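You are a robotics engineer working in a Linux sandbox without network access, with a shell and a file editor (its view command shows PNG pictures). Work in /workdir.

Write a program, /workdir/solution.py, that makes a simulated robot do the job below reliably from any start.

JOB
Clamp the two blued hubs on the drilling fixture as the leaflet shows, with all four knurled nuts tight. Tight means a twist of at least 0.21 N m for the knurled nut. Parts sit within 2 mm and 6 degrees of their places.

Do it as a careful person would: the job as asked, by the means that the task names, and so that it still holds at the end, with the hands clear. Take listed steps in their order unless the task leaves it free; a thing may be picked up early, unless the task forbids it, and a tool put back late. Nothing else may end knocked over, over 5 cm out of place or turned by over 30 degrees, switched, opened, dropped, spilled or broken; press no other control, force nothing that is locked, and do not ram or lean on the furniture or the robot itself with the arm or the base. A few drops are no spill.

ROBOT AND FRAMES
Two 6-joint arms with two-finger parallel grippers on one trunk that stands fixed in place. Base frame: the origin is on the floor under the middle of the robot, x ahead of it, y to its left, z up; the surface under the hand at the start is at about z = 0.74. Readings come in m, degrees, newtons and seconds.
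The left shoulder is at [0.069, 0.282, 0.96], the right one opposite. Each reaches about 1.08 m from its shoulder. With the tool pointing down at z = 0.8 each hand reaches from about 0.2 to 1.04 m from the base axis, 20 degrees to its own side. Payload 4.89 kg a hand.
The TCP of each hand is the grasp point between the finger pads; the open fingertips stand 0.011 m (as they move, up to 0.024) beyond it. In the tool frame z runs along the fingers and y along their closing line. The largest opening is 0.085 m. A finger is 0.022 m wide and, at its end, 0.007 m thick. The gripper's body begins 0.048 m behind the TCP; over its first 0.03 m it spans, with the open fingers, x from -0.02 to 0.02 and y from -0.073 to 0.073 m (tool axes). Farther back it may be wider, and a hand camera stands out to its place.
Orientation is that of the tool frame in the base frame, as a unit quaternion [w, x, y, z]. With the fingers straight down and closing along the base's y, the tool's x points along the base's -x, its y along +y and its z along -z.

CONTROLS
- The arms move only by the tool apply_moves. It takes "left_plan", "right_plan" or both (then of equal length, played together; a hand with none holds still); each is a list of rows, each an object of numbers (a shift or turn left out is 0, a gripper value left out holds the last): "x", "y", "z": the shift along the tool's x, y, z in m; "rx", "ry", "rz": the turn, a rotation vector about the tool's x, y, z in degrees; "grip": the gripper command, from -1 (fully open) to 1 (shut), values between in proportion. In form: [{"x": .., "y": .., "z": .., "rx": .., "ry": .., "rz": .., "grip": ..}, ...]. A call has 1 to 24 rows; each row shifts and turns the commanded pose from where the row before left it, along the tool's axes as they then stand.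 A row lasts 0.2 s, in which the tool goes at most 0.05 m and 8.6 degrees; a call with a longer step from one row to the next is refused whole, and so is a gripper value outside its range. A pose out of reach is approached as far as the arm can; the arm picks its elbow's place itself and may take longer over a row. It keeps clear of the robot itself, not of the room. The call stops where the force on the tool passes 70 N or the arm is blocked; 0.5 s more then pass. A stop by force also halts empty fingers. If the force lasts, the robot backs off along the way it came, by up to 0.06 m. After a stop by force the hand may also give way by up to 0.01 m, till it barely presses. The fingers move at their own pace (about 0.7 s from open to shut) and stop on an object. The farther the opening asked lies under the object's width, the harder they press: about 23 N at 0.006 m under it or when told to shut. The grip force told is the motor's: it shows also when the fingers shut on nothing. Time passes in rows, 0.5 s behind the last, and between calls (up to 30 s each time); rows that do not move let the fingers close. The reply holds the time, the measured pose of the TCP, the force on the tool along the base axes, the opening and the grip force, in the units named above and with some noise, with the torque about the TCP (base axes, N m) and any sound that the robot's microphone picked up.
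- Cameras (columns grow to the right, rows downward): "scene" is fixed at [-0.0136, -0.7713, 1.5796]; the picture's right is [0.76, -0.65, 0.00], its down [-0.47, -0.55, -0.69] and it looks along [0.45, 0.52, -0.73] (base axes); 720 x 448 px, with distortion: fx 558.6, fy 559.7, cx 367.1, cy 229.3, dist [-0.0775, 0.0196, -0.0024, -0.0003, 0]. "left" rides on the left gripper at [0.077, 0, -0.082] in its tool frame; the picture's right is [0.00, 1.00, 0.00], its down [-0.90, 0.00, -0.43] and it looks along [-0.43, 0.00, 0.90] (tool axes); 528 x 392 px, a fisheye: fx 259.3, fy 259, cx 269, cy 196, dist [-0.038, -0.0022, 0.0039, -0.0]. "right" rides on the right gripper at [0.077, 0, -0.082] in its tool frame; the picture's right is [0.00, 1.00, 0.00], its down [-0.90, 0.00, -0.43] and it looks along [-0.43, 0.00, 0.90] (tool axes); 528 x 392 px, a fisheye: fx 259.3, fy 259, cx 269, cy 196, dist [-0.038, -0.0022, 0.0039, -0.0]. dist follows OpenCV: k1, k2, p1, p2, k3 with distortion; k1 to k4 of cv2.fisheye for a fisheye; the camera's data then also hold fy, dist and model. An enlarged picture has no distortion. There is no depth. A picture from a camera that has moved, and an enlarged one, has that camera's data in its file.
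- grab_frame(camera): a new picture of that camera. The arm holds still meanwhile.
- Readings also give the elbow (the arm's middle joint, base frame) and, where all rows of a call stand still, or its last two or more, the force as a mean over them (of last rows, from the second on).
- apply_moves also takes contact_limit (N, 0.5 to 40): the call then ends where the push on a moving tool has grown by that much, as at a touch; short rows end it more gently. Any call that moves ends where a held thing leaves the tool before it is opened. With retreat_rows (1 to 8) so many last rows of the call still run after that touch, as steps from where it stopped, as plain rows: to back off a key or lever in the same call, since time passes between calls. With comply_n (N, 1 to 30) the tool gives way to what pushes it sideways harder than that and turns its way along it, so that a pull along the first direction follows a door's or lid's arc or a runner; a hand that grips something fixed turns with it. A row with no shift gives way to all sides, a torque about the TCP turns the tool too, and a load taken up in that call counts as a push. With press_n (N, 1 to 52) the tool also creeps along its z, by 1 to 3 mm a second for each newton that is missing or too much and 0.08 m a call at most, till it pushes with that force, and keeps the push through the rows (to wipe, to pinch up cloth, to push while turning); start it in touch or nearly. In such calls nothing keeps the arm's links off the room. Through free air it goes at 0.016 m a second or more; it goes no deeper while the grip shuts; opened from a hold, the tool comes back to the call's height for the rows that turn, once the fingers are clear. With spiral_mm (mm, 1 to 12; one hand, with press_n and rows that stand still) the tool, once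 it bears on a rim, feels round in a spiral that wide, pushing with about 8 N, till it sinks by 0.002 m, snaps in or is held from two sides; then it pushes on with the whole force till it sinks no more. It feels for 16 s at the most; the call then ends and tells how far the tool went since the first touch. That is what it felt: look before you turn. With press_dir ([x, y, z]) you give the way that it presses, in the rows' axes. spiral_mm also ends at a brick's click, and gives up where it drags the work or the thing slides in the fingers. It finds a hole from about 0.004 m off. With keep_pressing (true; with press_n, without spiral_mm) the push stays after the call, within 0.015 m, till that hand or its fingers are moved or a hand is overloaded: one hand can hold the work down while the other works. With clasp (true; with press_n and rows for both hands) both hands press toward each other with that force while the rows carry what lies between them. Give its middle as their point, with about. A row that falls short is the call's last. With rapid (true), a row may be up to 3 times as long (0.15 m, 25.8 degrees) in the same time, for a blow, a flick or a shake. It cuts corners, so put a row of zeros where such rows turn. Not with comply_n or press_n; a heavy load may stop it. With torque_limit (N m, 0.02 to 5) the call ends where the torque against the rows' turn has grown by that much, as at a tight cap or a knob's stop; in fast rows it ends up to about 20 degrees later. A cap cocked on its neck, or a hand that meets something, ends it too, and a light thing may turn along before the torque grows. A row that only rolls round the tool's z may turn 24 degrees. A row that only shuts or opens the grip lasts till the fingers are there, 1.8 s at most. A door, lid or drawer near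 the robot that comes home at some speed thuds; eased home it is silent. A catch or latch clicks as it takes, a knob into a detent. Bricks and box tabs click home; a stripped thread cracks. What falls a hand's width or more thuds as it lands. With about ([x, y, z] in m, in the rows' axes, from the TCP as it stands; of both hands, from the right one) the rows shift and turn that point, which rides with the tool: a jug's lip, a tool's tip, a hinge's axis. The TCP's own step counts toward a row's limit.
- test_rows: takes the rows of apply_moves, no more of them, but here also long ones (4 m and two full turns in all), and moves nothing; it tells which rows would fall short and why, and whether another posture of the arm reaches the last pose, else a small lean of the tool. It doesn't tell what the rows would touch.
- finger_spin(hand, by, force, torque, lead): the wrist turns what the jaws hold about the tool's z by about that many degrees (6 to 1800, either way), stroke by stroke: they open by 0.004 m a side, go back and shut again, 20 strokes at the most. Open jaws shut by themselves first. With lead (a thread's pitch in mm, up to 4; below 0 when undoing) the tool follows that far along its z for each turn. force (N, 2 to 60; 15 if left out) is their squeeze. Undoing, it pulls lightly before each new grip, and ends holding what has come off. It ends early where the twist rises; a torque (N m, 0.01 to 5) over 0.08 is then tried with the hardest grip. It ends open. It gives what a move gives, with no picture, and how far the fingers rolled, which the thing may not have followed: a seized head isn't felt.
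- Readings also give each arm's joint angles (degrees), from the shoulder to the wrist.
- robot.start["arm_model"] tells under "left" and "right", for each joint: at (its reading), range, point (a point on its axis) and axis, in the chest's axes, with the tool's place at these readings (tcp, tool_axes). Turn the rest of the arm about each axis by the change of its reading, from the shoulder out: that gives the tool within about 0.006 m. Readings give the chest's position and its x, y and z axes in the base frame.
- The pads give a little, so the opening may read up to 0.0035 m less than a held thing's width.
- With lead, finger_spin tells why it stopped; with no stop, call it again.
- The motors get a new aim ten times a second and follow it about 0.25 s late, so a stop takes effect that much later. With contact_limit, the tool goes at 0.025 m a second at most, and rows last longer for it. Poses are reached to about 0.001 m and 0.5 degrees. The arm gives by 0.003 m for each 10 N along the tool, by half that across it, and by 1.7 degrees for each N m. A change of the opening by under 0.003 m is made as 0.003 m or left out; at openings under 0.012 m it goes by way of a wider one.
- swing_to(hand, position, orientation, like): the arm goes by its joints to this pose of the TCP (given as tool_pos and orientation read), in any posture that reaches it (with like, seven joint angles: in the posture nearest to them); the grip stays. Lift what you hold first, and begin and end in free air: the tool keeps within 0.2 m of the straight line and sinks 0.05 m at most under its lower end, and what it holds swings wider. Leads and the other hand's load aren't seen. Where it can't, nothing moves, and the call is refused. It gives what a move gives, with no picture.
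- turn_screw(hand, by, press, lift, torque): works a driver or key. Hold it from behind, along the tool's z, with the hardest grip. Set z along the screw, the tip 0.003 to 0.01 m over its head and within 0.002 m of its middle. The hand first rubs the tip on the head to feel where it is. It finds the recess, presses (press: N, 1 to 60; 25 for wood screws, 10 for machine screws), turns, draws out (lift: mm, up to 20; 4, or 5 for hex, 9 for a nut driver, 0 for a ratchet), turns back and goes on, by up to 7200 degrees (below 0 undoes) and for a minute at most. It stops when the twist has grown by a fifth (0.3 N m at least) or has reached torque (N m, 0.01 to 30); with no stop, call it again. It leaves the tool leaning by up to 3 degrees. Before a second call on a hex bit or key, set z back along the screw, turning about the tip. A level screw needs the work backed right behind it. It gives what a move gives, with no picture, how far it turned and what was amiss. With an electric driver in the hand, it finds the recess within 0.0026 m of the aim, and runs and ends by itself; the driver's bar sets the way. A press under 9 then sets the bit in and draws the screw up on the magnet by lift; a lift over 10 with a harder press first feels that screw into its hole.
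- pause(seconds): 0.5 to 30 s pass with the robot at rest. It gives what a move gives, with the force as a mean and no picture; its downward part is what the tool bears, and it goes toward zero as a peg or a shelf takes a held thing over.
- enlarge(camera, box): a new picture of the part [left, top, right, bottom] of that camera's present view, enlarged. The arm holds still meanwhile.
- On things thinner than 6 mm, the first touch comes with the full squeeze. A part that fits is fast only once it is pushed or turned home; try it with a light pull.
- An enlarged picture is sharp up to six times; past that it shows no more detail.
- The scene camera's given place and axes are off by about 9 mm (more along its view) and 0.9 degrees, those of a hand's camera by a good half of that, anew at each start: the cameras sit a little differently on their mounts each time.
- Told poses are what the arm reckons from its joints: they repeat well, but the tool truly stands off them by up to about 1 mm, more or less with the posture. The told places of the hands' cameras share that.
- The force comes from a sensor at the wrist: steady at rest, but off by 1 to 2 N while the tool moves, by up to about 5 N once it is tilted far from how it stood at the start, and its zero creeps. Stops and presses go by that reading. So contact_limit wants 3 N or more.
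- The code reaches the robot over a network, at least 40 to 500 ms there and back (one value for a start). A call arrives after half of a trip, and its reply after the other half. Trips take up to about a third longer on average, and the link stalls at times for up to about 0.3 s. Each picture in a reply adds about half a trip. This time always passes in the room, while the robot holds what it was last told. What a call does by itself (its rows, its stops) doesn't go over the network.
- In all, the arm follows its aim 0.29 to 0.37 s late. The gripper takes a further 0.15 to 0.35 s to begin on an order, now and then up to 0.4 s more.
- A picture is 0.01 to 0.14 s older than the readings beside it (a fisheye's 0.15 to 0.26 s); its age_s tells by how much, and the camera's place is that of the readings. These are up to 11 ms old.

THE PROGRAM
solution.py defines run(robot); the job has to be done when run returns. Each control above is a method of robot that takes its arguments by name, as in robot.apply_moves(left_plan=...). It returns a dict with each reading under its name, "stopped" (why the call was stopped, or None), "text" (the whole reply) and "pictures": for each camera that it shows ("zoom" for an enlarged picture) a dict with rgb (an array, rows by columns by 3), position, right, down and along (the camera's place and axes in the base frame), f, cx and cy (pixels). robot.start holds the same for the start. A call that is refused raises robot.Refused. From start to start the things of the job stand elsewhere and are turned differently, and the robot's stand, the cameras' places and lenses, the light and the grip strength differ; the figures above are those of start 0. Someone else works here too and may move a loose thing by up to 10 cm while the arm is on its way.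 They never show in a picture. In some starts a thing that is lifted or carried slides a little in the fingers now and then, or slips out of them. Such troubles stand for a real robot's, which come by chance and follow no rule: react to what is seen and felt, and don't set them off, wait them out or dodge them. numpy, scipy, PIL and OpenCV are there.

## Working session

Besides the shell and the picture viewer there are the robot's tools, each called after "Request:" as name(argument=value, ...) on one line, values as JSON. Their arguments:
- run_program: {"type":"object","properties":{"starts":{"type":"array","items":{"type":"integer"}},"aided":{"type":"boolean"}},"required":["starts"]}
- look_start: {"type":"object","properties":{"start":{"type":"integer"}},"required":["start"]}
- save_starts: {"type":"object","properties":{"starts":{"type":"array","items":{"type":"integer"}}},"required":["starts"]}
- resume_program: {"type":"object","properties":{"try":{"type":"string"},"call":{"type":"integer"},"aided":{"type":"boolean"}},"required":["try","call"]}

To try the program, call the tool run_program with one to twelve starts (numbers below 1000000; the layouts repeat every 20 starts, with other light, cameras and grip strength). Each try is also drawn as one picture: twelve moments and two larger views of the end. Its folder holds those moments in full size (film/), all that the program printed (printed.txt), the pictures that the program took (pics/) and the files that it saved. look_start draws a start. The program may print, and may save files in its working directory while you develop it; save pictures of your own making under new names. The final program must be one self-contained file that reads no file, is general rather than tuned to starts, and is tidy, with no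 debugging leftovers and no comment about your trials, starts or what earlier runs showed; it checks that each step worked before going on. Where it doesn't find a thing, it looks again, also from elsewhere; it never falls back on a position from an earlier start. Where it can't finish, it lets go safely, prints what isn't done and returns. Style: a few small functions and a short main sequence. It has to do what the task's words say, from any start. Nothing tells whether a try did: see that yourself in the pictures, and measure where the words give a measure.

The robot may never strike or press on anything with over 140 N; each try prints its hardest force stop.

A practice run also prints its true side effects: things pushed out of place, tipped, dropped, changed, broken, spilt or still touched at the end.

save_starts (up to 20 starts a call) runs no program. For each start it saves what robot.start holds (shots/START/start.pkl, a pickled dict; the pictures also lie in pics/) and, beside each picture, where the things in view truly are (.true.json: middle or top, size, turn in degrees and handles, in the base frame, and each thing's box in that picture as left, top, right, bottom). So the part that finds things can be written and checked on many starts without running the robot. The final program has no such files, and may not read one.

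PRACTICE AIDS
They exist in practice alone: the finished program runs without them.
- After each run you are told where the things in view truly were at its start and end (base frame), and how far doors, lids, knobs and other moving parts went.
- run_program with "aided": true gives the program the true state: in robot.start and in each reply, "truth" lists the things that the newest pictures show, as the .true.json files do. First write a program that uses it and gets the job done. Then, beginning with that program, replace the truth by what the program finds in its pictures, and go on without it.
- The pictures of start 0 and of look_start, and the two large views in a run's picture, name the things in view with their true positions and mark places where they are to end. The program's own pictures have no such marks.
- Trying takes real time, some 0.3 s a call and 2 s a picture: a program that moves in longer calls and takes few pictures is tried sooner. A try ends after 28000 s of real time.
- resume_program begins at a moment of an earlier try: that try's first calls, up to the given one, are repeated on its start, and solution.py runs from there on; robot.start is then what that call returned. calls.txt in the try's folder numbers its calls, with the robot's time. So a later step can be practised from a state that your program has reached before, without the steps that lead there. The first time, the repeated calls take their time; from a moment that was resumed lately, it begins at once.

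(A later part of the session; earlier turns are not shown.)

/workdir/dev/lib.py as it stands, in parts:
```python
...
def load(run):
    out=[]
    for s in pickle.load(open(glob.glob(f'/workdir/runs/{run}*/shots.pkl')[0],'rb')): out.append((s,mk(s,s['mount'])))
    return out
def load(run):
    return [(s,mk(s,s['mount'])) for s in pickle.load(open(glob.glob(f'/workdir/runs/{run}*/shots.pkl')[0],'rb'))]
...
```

View /tmp/s408.png

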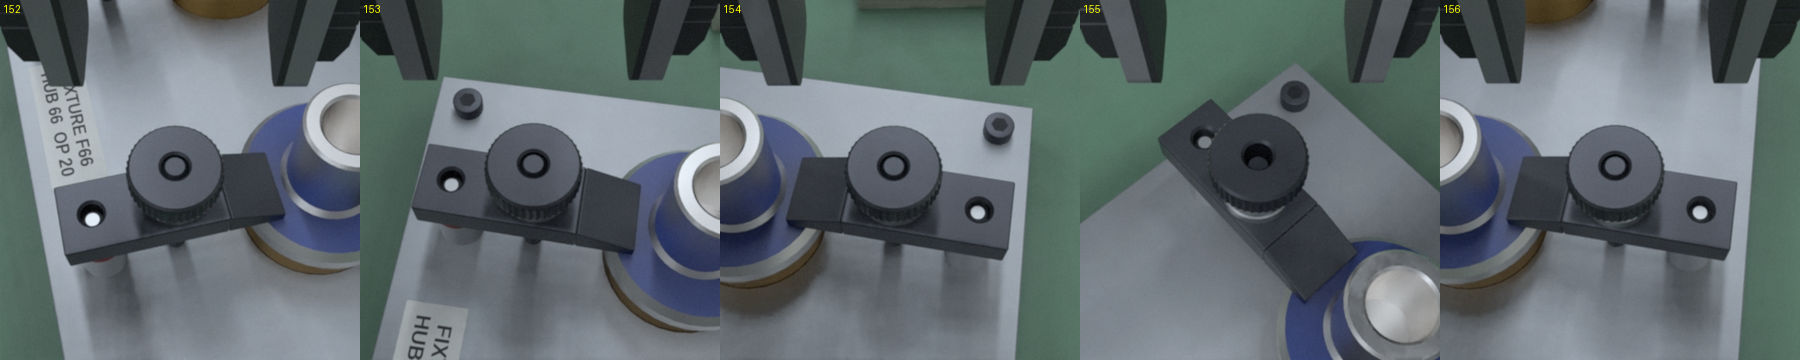

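View /tmp/troubles.png

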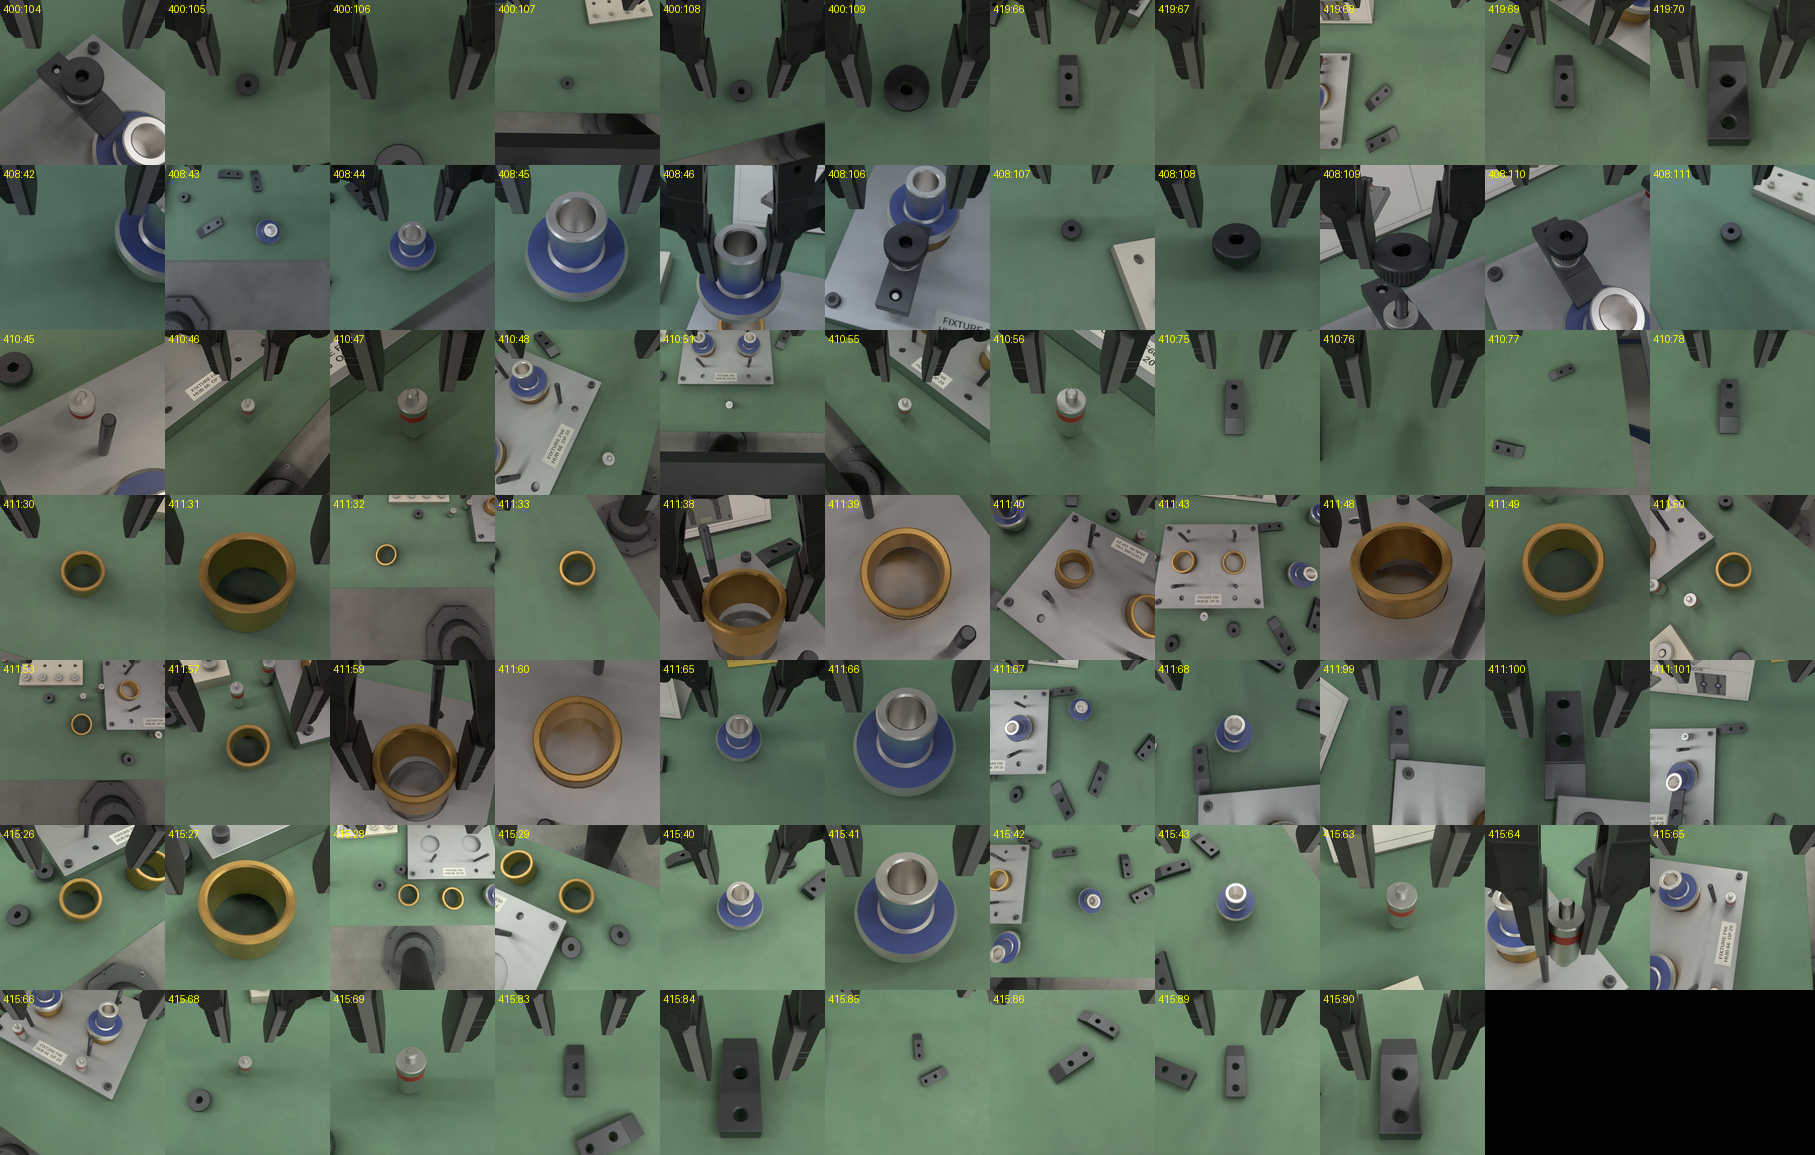

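```bash
cd /workdir && python3 - <<'E'
import glob, json, numpy as np
fs=sorted(glob.glob('runs/071_start408/pics/*_zoom.json'),key=lambda f:int(f.split('/')[-1].split('_')[0]))
for f in fs[-5:]:
    j=json.load(open(f)); r=np.array(j['right'])*(264-j['cx'])/j['f']+np.array(j['down'])*(264-j['cy'])/j['f']+np.array(j['along'])
    p=np.array(j['position']); print(f.split('/')[-1],(p+r*(0.8217-p[2])/r[2]).round(3))
E
for d in runs/071_*; do cmp solution.py $d/solution.py || echo "differs $d"; done; echo checked; cat runs/071_*/printed.txt | grep Twist | tr -d ',' | awk '{for(i=8;i<=NF;i++)print $i}' | sort -n | sed -n '1p;$p'; grep -nE "open\(|pickle|truth|^ *log\(" solution.py
```

```text
759_zoom.json [ 0.74  -0.162  0.822]
817_zoom.json [ 0.739 -0.032  0.822]
874_zoom.json [ 0.856 -0.031  0.822]
932_zoom.json [ 0.855 -0.167  0.822]
1010_zoom.json [ 0.855 -0.161  0.822]
checked
0.270
0.585
```

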